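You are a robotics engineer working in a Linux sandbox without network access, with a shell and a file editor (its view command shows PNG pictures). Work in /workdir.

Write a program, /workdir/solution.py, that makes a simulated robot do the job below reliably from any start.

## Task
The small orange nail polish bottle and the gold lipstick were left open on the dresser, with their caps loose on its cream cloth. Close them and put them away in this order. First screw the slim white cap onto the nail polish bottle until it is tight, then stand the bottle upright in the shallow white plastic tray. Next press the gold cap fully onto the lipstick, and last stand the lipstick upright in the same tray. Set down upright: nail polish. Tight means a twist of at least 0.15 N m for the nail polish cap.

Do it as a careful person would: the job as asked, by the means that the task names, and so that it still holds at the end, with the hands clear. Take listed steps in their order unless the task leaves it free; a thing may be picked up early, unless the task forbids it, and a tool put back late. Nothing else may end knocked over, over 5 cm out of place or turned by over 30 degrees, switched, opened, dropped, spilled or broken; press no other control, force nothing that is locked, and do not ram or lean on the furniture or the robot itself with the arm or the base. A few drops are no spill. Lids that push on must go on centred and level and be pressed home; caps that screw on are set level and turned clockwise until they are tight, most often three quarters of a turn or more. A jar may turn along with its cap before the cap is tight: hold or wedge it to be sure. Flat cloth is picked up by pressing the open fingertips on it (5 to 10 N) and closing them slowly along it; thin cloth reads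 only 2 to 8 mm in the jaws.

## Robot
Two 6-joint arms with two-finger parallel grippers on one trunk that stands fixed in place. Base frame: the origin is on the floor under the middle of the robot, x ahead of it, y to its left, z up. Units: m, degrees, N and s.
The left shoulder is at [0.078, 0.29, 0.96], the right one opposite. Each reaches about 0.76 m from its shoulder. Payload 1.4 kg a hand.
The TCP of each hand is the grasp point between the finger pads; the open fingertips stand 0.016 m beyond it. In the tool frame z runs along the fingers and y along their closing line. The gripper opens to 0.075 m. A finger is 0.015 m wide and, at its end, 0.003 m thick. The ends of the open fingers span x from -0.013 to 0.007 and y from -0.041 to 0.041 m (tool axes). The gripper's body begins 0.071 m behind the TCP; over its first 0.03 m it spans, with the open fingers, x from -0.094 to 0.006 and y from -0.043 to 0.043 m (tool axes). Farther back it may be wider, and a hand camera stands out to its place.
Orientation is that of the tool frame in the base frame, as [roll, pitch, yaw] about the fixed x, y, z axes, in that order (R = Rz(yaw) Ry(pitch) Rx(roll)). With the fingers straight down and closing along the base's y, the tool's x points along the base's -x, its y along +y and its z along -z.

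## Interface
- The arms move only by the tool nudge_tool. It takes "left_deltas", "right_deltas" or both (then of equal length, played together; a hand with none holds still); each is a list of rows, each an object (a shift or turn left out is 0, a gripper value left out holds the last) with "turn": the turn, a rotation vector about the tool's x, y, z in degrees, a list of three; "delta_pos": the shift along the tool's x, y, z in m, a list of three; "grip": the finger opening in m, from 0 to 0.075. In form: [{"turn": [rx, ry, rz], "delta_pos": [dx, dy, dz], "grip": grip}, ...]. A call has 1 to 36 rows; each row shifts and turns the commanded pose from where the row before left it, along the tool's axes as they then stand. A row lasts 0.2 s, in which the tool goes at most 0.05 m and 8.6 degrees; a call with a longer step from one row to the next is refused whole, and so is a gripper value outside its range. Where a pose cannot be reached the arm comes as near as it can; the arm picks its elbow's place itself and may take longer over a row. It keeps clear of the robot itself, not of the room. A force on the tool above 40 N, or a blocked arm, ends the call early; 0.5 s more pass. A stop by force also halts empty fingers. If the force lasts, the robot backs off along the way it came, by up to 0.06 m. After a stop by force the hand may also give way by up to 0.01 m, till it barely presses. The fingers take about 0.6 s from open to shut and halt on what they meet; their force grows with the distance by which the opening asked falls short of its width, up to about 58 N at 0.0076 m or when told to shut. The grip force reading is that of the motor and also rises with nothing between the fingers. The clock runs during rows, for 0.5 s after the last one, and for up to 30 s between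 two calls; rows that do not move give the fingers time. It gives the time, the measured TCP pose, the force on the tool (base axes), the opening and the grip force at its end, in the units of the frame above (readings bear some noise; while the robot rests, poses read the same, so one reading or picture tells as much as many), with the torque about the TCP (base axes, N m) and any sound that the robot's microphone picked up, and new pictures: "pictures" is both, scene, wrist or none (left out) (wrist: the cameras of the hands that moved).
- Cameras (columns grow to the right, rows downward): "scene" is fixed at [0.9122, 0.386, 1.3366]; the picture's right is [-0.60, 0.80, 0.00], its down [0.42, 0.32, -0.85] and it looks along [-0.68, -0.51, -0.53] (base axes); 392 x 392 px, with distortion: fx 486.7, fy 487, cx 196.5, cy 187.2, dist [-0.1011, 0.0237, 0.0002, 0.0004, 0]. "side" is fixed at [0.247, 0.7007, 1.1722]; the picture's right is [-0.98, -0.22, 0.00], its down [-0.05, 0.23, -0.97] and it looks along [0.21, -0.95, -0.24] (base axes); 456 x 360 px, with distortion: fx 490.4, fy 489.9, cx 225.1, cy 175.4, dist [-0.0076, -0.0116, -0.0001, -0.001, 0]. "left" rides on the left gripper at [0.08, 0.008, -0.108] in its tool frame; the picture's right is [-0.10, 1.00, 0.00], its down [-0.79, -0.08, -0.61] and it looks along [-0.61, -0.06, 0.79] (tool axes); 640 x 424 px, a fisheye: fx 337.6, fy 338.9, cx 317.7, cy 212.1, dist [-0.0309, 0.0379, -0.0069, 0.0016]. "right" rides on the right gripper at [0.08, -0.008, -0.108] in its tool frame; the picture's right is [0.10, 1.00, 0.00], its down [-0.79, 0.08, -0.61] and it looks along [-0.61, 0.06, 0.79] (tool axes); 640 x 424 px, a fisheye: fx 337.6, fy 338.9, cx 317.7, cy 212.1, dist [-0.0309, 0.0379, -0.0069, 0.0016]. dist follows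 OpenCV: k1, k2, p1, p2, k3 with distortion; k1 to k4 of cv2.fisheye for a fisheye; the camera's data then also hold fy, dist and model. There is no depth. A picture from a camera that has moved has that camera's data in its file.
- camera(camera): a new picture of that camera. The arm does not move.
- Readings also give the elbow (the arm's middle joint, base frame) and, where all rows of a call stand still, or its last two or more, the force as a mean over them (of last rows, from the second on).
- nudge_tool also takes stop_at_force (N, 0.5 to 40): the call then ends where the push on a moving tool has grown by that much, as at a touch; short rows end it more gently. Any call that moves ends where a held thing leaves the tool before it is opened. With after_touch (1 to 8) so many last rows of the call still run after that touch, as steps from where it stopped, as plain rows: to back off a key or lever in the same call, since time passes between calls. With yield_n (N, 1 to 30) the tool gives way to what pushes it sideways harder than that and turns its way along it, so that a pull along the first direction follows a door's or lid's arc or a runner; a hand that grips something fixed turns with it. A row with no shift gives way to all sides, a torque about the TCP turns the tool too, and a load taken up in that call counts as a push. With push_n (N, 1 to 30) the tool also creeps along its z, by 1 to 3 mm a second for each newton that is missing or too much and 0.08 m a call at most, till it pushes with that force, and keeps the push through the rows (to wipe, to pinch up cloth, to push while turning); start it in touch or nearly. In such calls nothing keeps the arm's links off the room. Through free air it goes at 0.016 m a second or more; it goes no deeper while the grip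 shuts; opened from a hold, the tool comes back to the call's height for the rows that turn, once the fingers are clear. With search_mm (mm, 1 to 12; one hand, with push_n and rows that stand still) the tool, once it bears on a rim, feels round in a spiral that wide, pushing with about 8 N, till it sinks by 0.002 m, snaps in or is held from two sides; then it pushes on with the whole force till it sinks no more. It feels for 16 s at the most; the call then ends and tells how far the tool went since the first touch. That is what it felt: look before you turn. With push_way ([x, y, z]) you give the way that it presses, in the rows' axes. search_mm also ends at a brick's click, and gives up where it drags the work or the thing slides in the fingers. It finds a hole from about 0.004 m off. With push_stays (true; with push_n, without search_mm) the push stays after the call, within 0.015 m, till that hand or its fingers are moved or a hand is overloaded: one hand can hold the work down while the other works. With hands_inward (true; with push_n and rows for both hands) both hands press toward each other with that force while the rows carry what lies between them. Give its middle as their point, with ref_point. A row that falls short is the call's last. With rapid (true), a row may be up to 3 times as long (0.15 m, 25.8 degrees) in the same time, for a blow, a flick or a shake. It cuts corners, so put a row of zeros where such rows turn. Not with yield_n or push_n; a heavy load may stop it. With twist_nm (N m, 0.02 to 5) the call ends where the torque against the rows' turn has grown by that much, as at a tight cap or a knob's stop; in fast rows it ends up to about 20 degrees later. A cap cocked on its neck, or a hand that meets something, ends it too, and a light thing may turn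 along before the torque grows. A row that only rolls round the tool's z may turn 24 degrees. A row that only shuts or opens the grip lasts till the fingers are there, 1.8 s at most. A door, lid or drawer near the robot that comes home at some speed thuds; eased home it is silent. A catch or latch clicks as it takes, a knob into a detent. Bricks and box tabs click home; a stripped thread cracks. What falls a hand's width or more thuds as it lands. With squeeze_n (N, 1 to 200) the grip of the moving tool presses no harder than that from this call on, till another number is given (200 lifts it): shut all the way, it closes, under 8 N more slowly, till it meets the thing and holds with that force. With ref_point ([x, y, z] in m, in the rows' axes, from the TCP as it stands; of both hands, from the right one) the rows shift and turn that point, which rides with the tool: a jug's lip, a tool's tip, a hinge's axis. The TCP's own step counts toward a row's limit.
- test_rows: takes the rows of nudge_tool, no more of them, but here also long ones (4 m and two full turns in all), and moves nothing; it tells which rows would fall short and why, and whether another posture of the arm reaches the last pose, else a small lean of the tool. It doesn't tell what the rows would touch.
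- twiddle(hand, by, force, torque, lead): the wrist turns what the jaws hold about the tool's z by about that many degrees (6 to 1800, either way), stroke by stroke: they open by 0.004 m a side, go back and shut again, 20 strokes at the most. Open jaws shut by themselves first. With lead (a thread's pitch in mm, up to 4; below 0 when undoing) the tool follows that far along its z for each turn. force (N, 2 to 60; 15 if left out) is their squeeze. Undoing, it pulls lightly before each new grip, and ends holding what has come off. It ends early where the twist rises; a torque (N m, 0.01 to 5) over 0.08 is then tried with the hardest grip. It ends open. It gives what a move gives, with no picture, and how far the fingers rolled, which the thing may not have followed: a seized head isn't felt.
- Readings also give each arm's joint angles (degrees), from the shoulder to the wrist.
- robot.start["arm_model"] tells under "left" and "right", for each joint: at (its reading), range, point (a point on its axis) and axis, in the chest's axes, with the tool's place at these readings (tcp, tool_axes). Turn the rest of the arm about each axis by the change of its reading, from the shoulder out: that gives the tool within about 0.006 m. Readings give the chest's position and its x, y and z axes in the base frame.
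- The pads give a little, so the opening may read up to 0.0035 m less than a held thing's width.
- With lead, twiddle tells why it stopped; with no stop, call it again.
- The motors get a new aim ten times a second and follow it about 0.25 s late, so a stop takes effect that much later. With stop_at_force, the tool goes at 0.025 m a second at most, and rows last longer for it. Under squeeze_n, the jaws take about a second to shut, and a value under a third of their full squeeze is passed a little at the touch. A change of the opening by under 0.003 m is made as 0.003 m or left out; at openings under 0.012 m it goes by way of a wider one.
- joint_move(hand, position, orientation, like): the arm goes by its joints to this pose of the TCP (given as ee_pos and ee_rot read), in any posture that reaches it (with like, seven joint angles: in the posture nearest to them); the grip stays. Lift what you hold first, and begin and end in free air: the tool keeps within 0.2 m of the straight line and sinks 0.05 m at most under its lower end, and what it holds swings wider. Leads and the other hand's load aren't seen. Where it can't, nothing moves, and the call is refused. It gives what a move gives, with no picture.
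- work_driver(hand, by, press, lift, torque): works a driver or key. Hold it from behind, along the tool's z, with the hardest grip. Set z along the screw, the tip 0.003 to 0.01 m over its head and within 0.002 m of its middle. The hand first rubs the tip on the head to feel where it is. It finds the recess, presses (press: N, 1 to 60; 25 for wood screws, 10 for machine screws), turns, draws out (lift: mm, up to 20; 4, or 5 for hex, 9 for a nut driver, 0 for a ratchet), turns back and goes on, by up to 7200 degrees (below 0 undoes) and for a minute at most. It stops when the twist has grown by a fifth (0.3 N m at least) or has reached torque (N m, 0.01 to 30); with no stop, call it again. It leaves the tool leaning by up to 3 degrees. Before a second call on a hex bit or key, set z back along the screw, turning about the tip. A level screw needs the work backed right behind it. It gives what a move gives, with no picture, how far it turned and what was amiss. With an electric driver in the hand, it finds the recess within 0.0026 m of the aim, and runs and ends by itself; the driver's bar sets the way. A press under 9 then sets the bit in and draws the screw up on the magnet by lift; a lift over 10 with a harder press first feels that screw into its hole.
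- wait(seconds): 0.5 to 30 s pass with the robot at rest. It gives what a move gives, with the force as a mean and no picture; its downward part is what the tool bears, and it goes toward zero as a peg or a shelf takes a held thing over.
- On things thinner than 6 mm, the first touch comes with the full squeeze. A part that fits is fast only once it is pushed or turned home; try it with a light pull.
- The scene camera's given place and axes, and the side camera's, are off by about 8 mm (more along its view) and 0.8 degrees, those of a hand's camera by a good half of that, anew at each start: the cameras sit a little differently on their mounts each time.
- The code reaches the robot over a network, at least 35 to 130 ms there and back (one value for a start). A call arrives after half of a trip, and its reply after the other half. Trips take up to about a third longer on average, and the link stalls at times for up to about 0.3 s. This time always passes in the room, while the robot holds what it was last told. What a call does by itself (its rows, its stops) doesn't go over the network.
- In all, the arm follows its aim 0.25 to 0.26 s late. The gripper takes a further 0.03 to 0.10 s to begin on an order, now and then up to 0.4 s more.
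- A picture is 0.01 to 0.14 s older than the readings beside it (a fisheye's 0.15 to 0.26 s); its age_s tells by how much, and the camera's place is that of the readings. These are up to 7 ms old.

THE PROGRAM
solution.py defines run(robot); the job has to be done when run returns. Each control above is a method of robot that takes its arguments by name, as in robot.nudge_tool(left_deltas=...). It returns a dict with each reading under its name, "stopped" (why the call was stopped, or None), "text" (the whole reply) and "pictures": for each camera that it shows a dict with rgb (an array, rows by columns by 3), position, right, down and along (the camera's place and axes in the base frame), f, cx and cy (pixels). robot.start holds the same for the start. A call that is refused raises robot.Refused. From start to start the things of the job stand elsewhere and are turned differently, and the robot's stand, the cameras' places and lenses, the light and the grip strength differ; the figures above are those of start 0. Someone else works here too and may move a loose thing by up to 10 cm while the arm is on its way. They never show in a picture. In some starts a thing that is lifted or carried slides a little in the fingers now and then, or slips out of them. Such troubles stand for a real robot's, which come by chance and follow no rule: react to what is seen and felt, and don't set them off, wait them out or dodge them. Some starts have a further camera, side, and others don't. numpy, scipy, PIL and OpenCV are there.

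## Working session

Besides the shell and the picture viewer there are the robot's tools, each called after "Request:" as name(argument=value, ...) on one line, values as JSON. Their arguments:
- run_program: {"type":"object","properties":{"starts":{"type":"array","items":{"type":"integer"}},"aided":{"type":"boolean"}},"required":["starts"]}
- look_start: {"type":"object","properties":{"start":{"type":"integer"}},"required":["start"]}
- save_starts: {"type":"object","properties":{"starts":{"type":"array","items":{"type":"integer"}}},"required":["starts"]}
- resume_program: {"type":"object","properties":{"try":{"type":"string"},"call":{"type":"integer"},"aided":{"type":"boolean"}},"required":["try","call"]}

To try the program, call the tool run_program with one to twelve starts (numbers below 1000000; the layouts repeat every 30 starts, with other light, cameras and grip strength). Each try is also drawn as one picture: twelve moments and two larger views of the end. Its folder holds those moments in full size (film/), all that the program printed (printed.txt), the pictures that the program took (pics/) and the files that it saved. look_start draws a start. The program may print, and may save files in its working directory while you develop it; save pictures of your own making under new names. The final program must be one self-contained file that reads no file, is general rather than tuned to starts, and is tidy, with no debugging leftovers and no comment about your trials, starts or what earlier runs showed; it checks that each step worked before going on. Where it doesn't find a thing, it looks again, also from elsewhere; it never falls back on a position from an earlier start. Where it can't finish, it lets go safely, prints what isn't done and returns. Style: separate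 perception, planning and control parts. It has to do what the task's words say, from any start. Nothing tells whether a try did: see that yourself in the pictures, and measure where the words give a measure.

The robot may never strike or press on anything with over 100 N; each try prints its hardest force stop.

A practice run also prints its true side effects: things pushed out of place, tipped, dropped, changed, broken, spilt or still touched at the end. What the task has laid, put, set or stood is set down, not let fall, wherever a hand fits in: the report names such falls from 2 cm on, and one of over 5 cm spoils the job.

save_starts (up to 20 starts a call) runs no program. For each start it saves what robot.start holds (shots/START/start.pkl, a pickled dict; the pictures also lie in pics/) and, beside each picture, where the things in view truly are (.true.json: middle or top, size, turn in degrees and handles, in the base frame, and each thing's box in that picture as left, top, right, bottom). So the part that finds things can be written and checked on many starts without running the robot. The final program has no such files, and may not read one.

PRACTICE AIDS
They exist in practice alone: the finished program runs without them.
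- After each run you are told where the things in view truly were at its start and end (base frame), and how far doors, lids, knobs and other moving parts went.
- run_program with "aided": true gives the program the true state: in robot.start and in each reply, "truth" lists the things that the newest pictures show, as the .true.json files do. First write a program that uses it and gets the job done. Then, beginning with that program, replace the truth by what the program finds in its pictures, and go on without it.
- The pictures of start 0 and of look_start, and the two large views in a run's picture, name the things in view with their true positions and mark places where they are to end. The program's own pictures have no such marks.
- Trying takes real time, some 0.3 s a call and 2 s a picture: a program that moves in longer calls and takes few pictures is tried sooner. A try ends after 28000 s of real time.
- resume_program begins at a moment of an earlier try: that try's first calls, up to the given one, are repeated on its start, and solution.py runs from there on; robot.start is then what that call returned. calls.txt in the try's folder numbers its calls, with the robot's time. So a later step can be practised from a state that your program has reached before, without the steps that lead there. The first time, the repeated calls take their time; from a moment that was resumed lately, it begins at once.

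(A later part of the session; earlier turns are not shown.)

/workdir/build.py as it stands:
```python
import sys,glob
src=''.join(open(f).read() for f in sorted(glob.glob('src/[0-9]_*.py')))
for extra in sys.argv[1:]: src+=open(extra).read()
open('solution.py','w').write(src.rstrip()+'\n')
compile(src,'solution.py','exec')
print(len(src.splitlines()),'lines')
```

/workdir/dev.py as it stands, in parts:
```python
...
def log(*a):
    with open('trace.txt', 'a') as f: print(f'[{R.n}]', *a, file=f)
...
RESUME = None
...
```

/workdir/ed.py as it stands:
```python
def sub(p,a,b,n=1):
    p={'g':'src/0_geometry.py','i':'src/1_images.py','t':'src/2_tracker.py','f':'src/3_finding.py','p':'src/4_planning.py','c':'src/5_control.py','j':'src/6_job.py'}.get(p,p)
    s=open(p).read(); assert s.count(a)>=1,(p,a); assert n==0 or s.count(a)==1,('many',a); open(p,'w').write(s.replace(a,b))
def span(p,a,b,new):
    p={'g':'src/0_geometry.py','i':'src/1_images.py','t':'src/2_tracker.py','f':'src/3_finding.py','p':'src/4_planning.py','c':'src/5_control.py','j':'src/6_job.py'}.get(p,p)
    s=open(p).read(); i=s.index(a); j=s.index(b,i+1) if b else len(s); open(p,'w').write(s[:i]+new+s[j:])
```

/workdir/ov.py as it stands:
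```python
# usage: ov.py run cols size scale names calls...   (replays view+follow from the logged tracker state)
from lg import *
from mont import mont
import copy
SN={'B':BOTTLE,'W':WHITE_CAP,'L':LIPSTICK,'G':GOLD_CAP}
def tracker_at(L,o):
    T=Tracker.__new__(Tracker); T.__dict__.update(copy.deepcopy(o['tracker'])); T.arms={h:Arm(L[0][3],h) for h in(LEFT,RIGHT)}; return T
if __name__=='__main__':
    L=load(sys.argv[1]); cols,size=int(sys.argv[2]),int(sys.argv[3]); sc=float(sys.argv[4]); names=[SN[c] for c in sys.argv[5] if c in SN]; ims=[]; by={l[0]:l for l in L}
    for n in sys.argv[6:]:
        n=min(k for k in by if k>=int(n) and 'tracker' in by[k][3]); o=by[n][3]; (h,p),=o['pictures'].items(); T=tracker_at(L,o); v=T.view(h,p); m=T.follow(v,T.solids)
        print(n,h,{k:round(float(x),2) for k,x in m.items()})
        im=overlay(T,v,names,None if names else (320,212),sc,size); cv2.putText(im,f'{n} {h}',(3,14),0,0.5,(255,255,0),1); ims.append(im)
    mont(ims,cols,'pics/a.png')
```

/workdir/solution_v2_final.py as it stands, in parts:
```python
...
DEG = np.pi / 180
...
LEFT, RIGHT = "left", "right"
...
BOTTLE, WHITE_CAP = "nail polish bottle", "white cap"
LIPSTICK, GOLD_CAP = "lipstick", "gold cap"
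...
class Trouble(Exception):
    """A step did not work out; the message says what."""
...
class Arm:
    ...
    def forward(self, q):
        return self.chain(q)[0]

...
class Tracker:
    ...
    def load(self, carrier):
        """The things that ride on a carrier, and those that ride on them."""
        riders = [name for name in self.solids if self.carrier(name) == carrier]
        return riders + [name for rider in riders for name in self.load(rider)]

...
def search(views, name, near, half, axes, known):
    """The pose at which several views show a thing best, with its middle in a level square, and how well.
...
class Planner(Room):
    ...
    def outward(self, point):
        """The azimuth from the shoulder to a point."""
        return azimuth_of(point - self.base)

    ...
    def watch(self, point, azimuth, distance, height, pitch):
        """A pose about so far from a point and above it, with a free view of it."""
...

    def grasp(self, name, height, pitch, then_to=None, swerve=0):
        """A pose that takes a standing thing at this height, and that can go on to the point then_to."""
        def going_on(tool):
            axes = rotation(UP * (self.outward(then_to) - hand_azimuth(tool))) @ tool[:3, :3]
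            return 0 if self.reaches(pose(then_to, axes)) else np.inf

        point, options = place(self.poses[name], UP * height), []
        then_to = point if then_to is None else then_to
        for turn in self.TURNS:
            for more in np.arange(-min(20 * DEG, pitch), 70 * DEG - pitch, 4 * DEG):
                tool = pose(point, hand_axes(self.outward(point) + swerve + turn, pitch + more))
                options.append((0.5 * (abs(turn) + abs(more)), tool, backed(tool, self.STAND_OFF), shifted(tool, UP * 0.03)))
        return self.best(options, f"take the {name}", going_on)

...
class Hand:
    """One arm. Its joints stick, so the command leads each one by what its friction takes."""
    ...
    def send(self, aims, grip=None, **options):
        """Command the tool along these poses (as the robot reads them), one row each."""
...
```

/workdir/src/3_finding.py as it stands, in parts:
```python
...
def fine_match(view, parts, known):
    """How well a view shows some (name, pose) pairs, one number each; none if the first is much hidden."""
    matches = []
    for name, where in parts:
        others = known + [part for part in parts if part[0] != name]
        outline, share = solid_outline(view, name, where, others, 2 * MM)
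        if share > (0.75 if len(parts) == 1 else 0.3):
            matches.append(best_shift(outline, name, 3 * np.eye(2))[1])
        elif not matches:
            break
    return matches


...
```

View /workdir/pics/a.png

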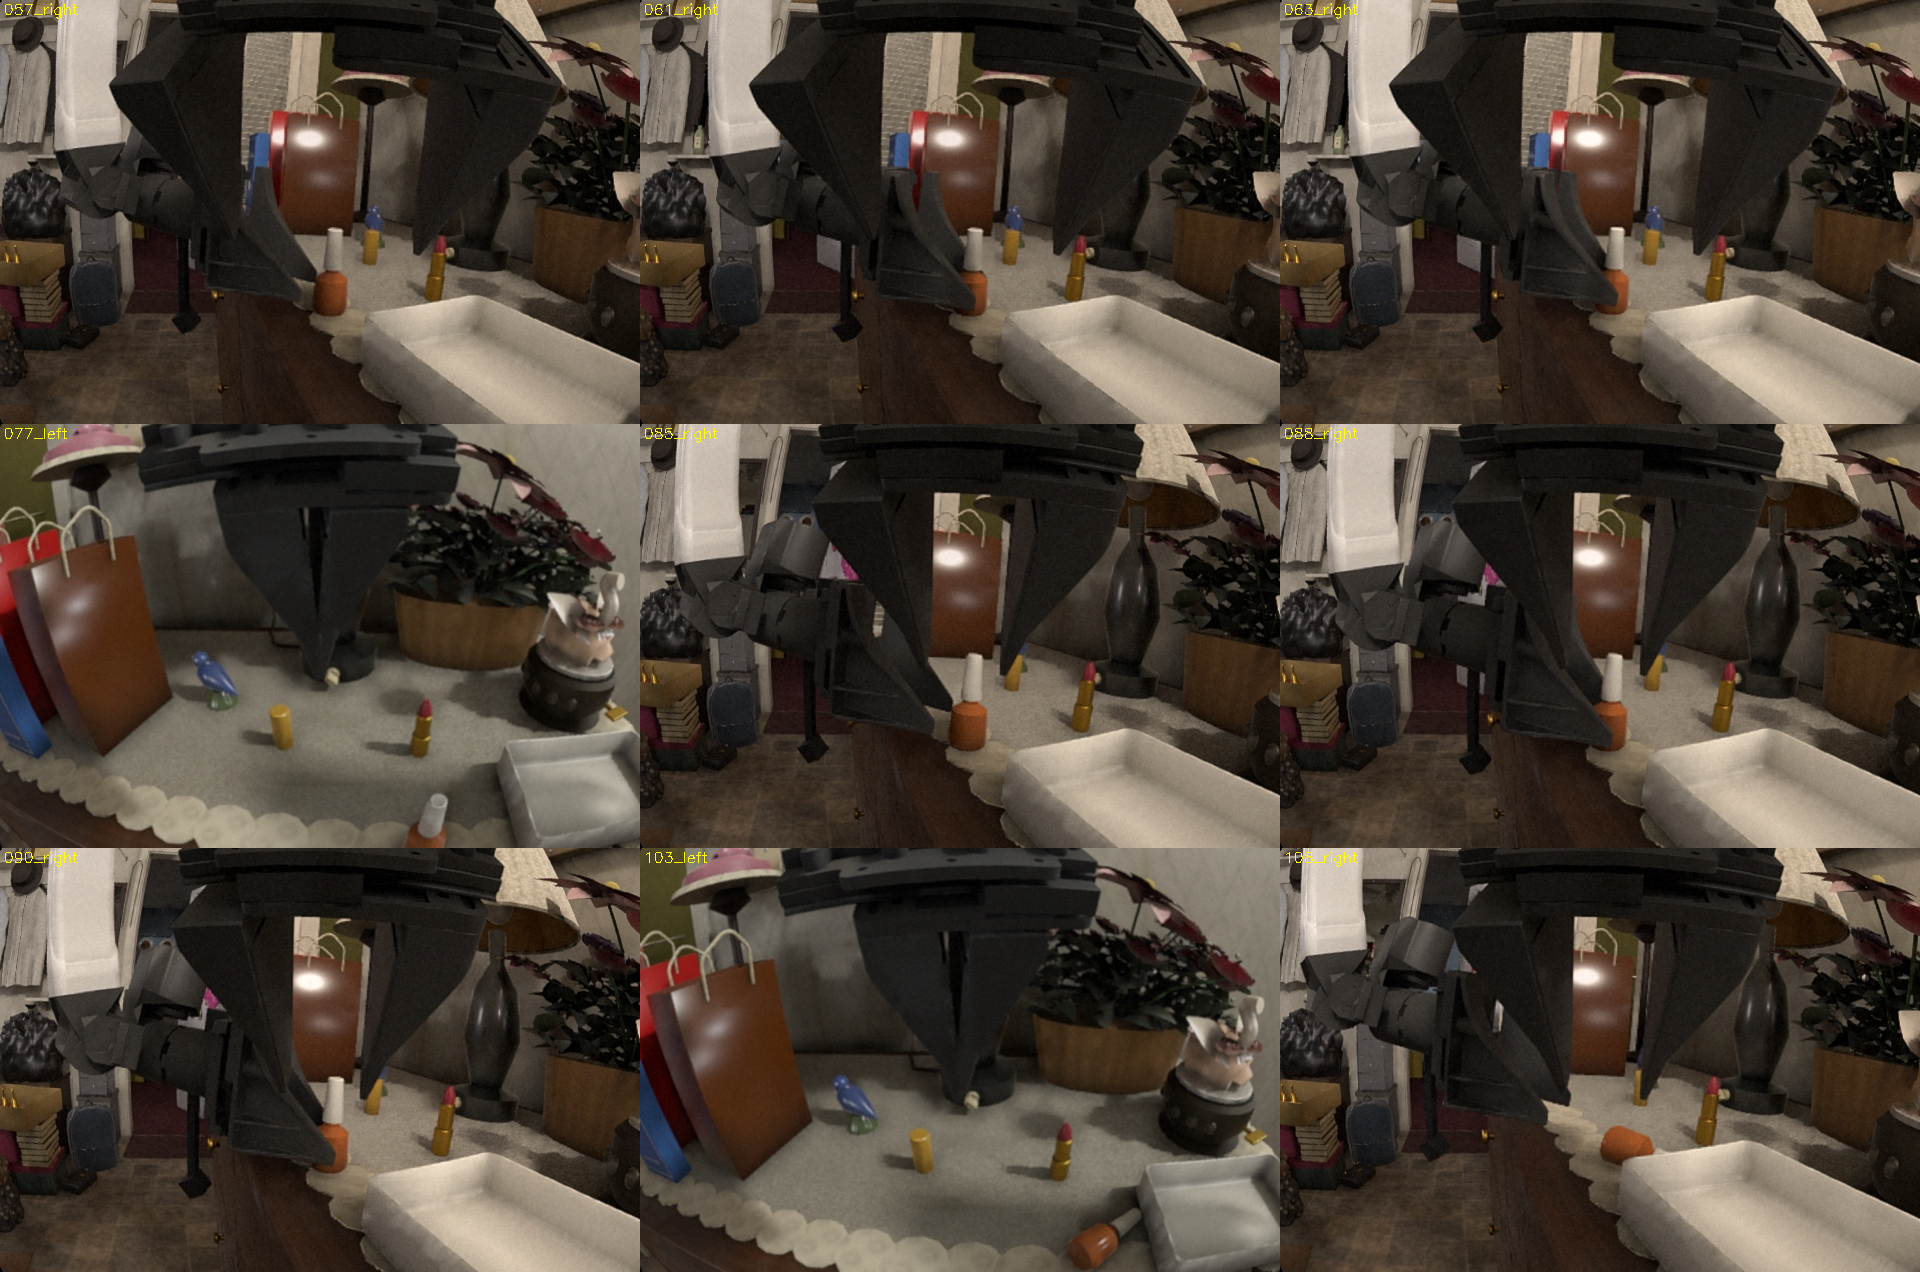

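```bash
cd /workdir && cat > /tmp/e.py <<'EOF'
import sys; sys.path.insert(0,'/workdir')
from ed import *
sub('p','''    def grasp(self, name, height''','''    def views_down(self, point):
        """Poses from which the camera looks steeply down on a point."""
        return [self.watch(point, self.outward(point) + turn * DEG, 0.02, 0.11, 12 * DEG) for turn in (0, 40, -40)]

    def grasp(self, name, height''')
sub('f','''    """How well a view shows some (name, pose) pairs, one number each; none if the first is much hidden."""
    matches = []
    for name, where in parts:
''','''    """How well a view shows a thing and its gold cap, given as (name, pose) pairs; nothing if it is much hidden."""
    matches = []
    for name, where in parts[:1] + [part for part in parts[1:] if part[0] == GOLD_CAP]:
''')
EOF
python3 /tmp/e.py
cat > x.py <<'EOF'
STOP_AT_TROUBLE=False
import re
START = int(re.search(r'start(\d+)', os.getcwd()).group(1))
# start: (thing, hand, n-th long move with it, share)
DROPS = {213: (WHITE_CAP, LEFT, 0, 0.5), 214: (WHITE_CAP, LEFT, 0, 0.75), 215: (GOLD_CAP, LEFT, 0, 0.4), 216: (GOLD_CAP, LEFT, 0, 0.65),
         217: (LIPSTICK, LEFT, 0, 0.35), 218: (LIPSTICK, LEFT, 0, 0.8), 219: (BOTTLE, RIGHT, 0, 0.6), 220: (BOTTLE, LEFT, 0, 0.7)}
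_drive = Hand.drive
def _inj(h, aims):
    d = DROPS.get(START)
    if d and not RESUME and h.side == d[1] and h.tracker.load(h.side)[:1] == [d[0]] and sys._getframe(3).f_code.co_name == 'go':
        if d[2] > 0: DROPS[START] = (d[0], d[1], d[2] - 1, d[3])
        else:
            del DROPS[START]
            ps = [h.arm.forward(q) for q in aims]; k = max(1, int(d[3] * len(ps)) - 2)
            h.send(ps[:k]); h.send(ps[k:k + 4], grip=h.opening + 0.008); h.send([h.aim], grip=0)
            log('INJECTED DROP', d)
            raise Trouble('injected drop')
    _drive(h, aims)
Hand.drive = _inj
EOF
OMP_NUM_THREADS=1 python3 build.py dev.py x.py; cat sim.py | head -70; cat s1.py
```

```text
2165 lines
# kinematics-only rehearsal of the job on saved layouts
from lg import *
import lay,time
def P(p): return '(%.0f %.0f %.0f az%.0f p%.0f)' % (*(p[:3, 3] * 1e3), hand_azimuth(p) / DEG, np.degrees(np.arccos(-p[2, 2])))
class Fake:
    Refused=RuntimeError
    def __init__(s,n,verbose):
        s.start=pickle.load(open(f'shots/{n%30}/start.pkl','rb')); s.d,s.o,s.x,s.y=lay.full(n) if n<1000 else lay.rand(n); s.verbose=verbose; s.off={h:lay.offsets(n,h) for h in(LEFT,RIGHT)}
        s.arms={h:Arm(s.start,h) for h in(LEFT,RIGHT)}; s.aim={h:read_pose(s.start,h) for h in s.arms}
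        s.q={h:a.solve(s.aim[h],np.array(s.start[h+'_joint angles'])[Arm.JOINTS]*DEG)[0] for h,a in s.arms.items()}; s.w={h:0.075 for h in s.arms}; s.t=0; s.worst={}; s.step=''
    def rec(s,k,v):
        if v<s.worst.get(k,(9,))[0]: s.worst[k]=(v,s.step+' '+getattr(s,'at',''))
    def check(s,h,room):
        s.at=h[0]+P(s.arms[h].forward(s.q[h]+s.off[h]))
        tool=s.arms[h].forward(s.q[h]+s.off[h]); pts,r=placed_balls(tool,room.balls,room.base); X=(pts-s.o)@s.x; I=0.24-(pts-s.o)@s.y; Z=pts[:,2]-0.802
        s.rec('flow',(outside(np.abs(X-0.05)-0.09,0.186-I,0.13-Z,Z-0.32)-r).min()); s.rec('box',(outside(np.hypot(X,I-0.24)-0.062,Z-0.16)-r).min())
        s.rec('lamp',(outside(np.hypot(X-0.303,I-0.341)-0.128,0.22-Z)-r).min()); s.rec('top',(outside(-I,Z)-r).min())
        s.rec('beam',(outside(pts[:,0]-0.15,pts[:,2]-0.835)-r).min())
        d,k=room.other_points.query(pts); near=(d-r-room.other_radii[k]); s.rec('hand',near[(pts-tool[:3,3])@tool[:3,2]<-0.04].min())
        if TRAY in room.frames: l=place(room.frames[TRAY],pts); s.rec('tray',(outside(np.abs(Tray.beyond_wall(l))-0.001,l[:,2]-0.035)-r).min())
        for n,f in room.frames.items():
            if n in SOLIDS and n not in s.work: l=place(f,pts); s.rec('thing',(outside(np.hypot(l[:,0],l[:,1])-SOLIDS[n].radius,l[:,2]-SOLIDS[n].height)-r).min())
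    def nudge_tool(s,**k):
        for h,a in s.arms.items():
            rows=k.get(h+'_deltas',[])
            if len(rows)>4: room=Room(s.job.tracker,h)
            for i,r in enumerate(rows):
                s.aim[h]=s.aim[h]@offset(np.r_[r['delta_pos'],np.array(r['turn'])*DEG]); q,miss=a.solve(s.aim[h],s.q[h]); s.rec('miss',-miss)
                sl=np.array([0.2,0.8,0.5,0.35,0.3,0.2])*DEG; s.q[h]=np.clip(s.q[h],q-sl,q+sl); s.t+=0.2
                if 'grip' in r: s.w[h]=r['grip'] or s.width(h)
                if len(rows)>4 and i%2 and not s.contact: s.check(h,room)
        return s.reply()
    def width(s,h):
        T=s.job.tracker; return max(2*SOLIDS[n].radius_at(l[2]) for n in SOLIDS for l in [place(inverse(T[n]),T[h][:3,3])] if np.hypot(*l[:2])<0.02)
    def wait(s,**k): return s.reply()
    def reply(s):
        o=dict(stopped=None,text=''); s.t+=0.65
        for h,a in s.arms.items():
            p=a.forward(s.q[h]); o.update({h+'_ee_pos':p[:3,3],h+'_ee_rot':Rotation.from_matrix(p[:3,:3]).as_euler('xyz',degrees=True),h+'_joint angles':np.insert(s.q[h]/DEG,2,0),h+'_width':s.w[h],h+'_torque':np.array([0,0,(1 if h==RIGHT else -1)*0.5*(s.rolled>4.7)]),h+'_ft_force':np.zeros(3)})
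        return o
    rolled=0; contact=False; work=()
def simulate(n,verbose=False,moved={}):
    F=Fake(n,verbose); job=F.job=Job(F); T=job.tracker; d=F.d
    def look(side,names=tuple(SOLIDS),b=None):
        if not T.things:
            T.state[T.blocks[LEFT,'joints']]=F.off[LEFT]; T.state[T.blocks[RIGHT,'joints']]=F.off[RIGHT]; T.state[T.blocks[TABLE]]=0.802; sg=T.STANDING
            for k,t in TN.items(): T.put(k,TABLE,pose([*(F.o+moved[k][0]*F.x+(0.24-moved[k][1])*F.y if k in moved else d[t]['centre'])[:2],0.802]),sg); job.eyes.missed[k]=0
            T.put(TRAY,TABLE,pose([*d['pod tray']['centre'][:2],0.802],rotation(UP*d['pod tray']['yaw']*DEG)),sg)
            T.put(FRONT,TABLE,pose(F.o+0.24*F.y+0.25*F.x+UP*0.802,rotation(UP*azimuth_of(-F.y))),sg)
        job.eyes.views=[None]; return list(names)
    job.eyes.look=look; job.eyes.views=[None]; job.eyes.shows=lambda *a:False; job.eyes.find_tray=job.eyes.sees_tray=lambda *a:True
    def roll(h,start,a,b): F.rolled+=max(0,b-a); _roll(h,start,a,b)
    def sink(h,goal,fall,lift_first=True):
        low=min([(goal@inverse(h.pose)@T[k])[2,3] for k in T.load(h.side)]+[1])-0.802
        F.contact=low<0.002; _sink(h,shifted(goal,UP*max(0,-low)),fall,lift_first); F.contact=False
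    def best(room,o,purpose,*a):
        t=time.time(); r=_best(room,o,purpose,*a); c=room.crowding(r); F.step=F.step.split(':')[0]+':'+room.side[0]+purpose[:4]
        if verbose or c>0.35: print('  ',F.step,purpose,P(r),'x%.0f in%.0f'%((r[:3,3]-F.o)@F.x*1e3,240-(r[:3,3]-F.o)@F.y*1e3),'crowd %.2f'%c,np.array(list(room.gaps(r))).round(1),'%.1fs'%(time.time()-t))
        return r
    Hand.roll,Hand.sink,Room.best=roll,sink,best; Hand.press=lambda h,*a,**k:setattr(h,'snapped',SNAP.pop(0) if SNAP else True)
    for name,f in _steps.items():
        def g(f=f,name=name): F.step=name; F.work=(BOTTLE,WHITE_CAP) if name in('cap_bottle','screw','stow_bottle') else (LIPSTICK,GOLD_CAP); return f(job)
        setattr(job,name,g)
    import io,contextlib
    job.PATIENCE=1
    with contextlib.redirect_stdout(io.StringIO()) as so: job.run()
    print(so.getvalue().replace('Done.\n',''),end='')
    print(n,'t%.0f'%F.t,' '.join('%s %.0f(%s)'%(k,v*1e3,st) for k,(v,st) in F.worst.items() if v<dict(miss=-0.001,top=0.004).get(k,0.014)))
_roll,_sink,_best=Hand.roll,Hand.sink,Room.best; SNAP=[]
_steps={n:getattr(Job,n) for n in('survey','cap_bottle','screw','stow_bottle','cap_lipstick','press','stow_lipstick')}
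# replay surveys: search scores for true/false candidates with the current matcher
from lg import *
from ov import tracker_at
for r in sorted(glob.glob('runs/02[678]_*'))[int(sys.argv[1])::2]:
    r=os.path.basename(r); L=load(r); T=Tracker(L[0][3]); pics=iter([])
    class Rb:
        def camera(s,camera): return s.o
    rb=Rb(); E=Eyes(rb,T); out=[]; truth={}
    def spy(v,name,*a,f=search):
        w,s=f(v,name,*a)
        if w is not None and s>0.5 and name==WHITE_CAP: out.append('%s%d:%.2f%s'%(name[0].upper() if name!=BOTTLE else 'B',len(v),s,'' if TN[name] in truth and np.linalg.norm(w[:2,3]-truth[TN[name]][:2])<0.07 else '!FALSE'))
        return w,s
    keep=search; globals()['search']=spy
    import lg; lg.search=spy
    for n,name,kw,o in L[:10]:
        for t in o.get('truth') or []:
            if 'centre' in t: truth[t['name']]=np.array(t['centre'])
    for n,name,kw,o in L[1:10]:
        if name=='nudge_tool': T.read(o)
        elif kw['camera']==LEFT: rb.o=o; E.look(LEFT); E.find_missed(); out.append('|')
    lg.search=search=keep
    for vs in (E.last_views(),):
        near,half=E.whereabouts(TRAY,0.22); w,sc=find_tray(vs,pose(near),half-0.105); out.append('T%.2f/%.0f'%(sc,1e3*np.linalg.norm((w[:3,3]-T.middle(BOTTLE)-truth['pod tray']+truth[TN[BOTTLE]])[:2])))
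        out.append('H%.2f'%find_hem(vs,np.mean([T[k][:3,3] for k in T.solids],0))[1])
    print(r[1:3],r[9:],*out,{k[0]:v for k,v in E.missed.items() if v})
```

View /workdir/runs/030_start202/film.png

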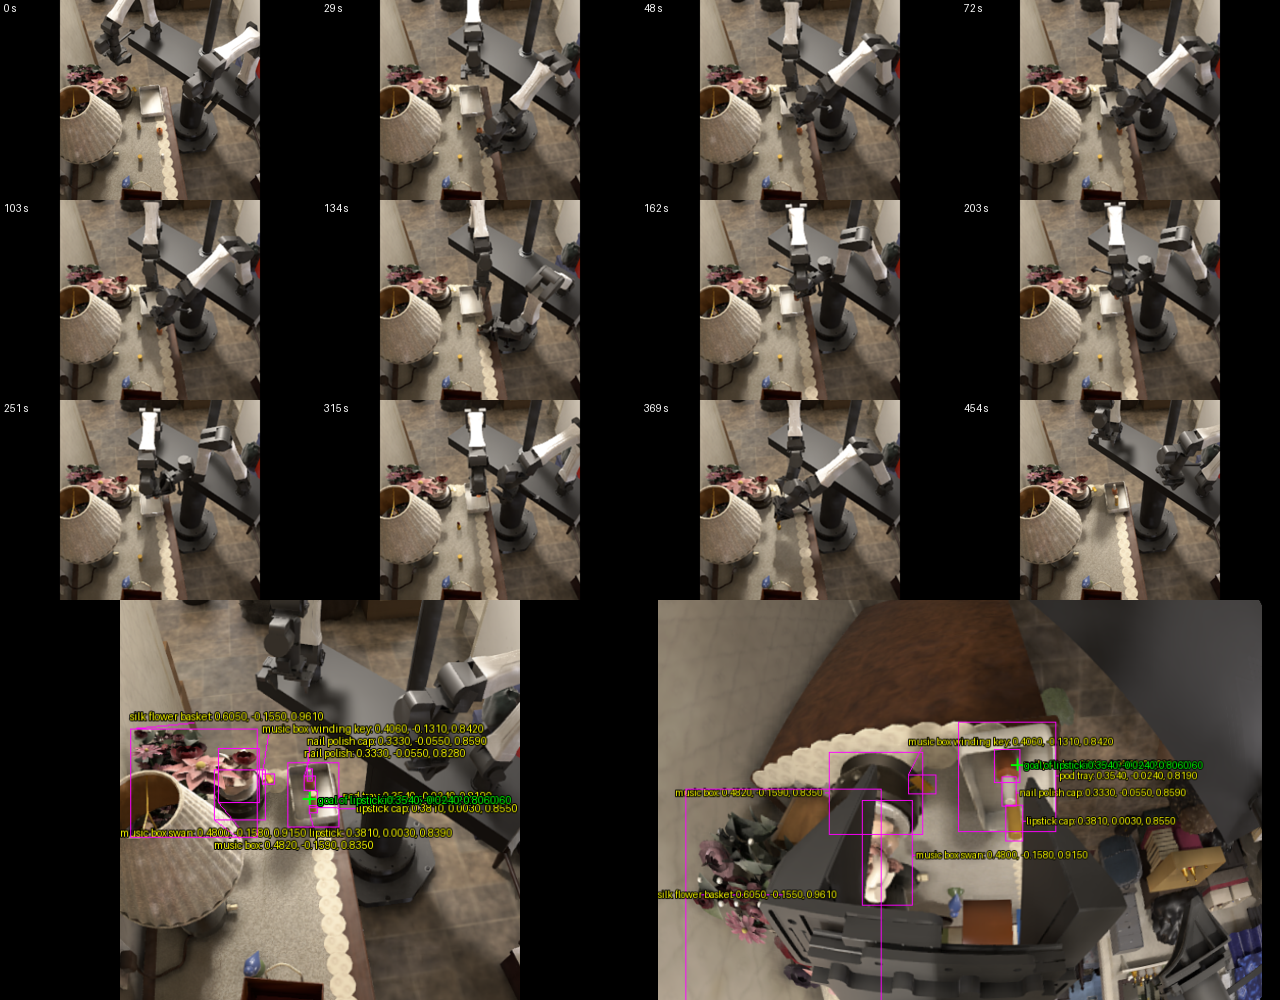

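```bash
cd /workdir && tail -5 sim.py; (OMP_NUM_THREADS=1 timeout 250 python3 sim.py 20 21 22 1001 2>&1 | tail -12) & (OMP_NUM_THREADS=1 timeout 200 python3 s1.py 0 | head -6); wait
```

```text
_steps={n:getattr(Job,n) for n in('survey','cap_bottle','screw','stow_bottle','cap_lipstick','press','stow_lipstick')}
if __name__=='__main__':
    v='v' in sys.argv
    for n in [int(a) for a in sys.argv[1:] if a.isdigit()]:
        SNAP[:]=[False]*('nosnap' in sys.argv); simulate(n,v)
26 0 | W2:1.02 | | | T0.80/4 H0.80 {'w': 1}
26 104 | W2:1.11 | | | T0.77/5 H0.81 {}
26 13 | W2:0.87 | | | T0.85/2 H0.78 {}
27 0 | W2:1.06 | | | T0.73/4 H0.80 {}
27 128 | W2:0.90 | | | T0.71/6 H0.81 {}
27 130 | W2:0.92 | | | T0.76/4 H0.24 {}
20 t222 
21 t221 
22 t224 tray 12(cap_lipstick:rlook l(537 31 861 az-29 p53))
1001 t217 flow 5(cap_lipstick:rlook l(504 -129 923 az-44 p50))
```

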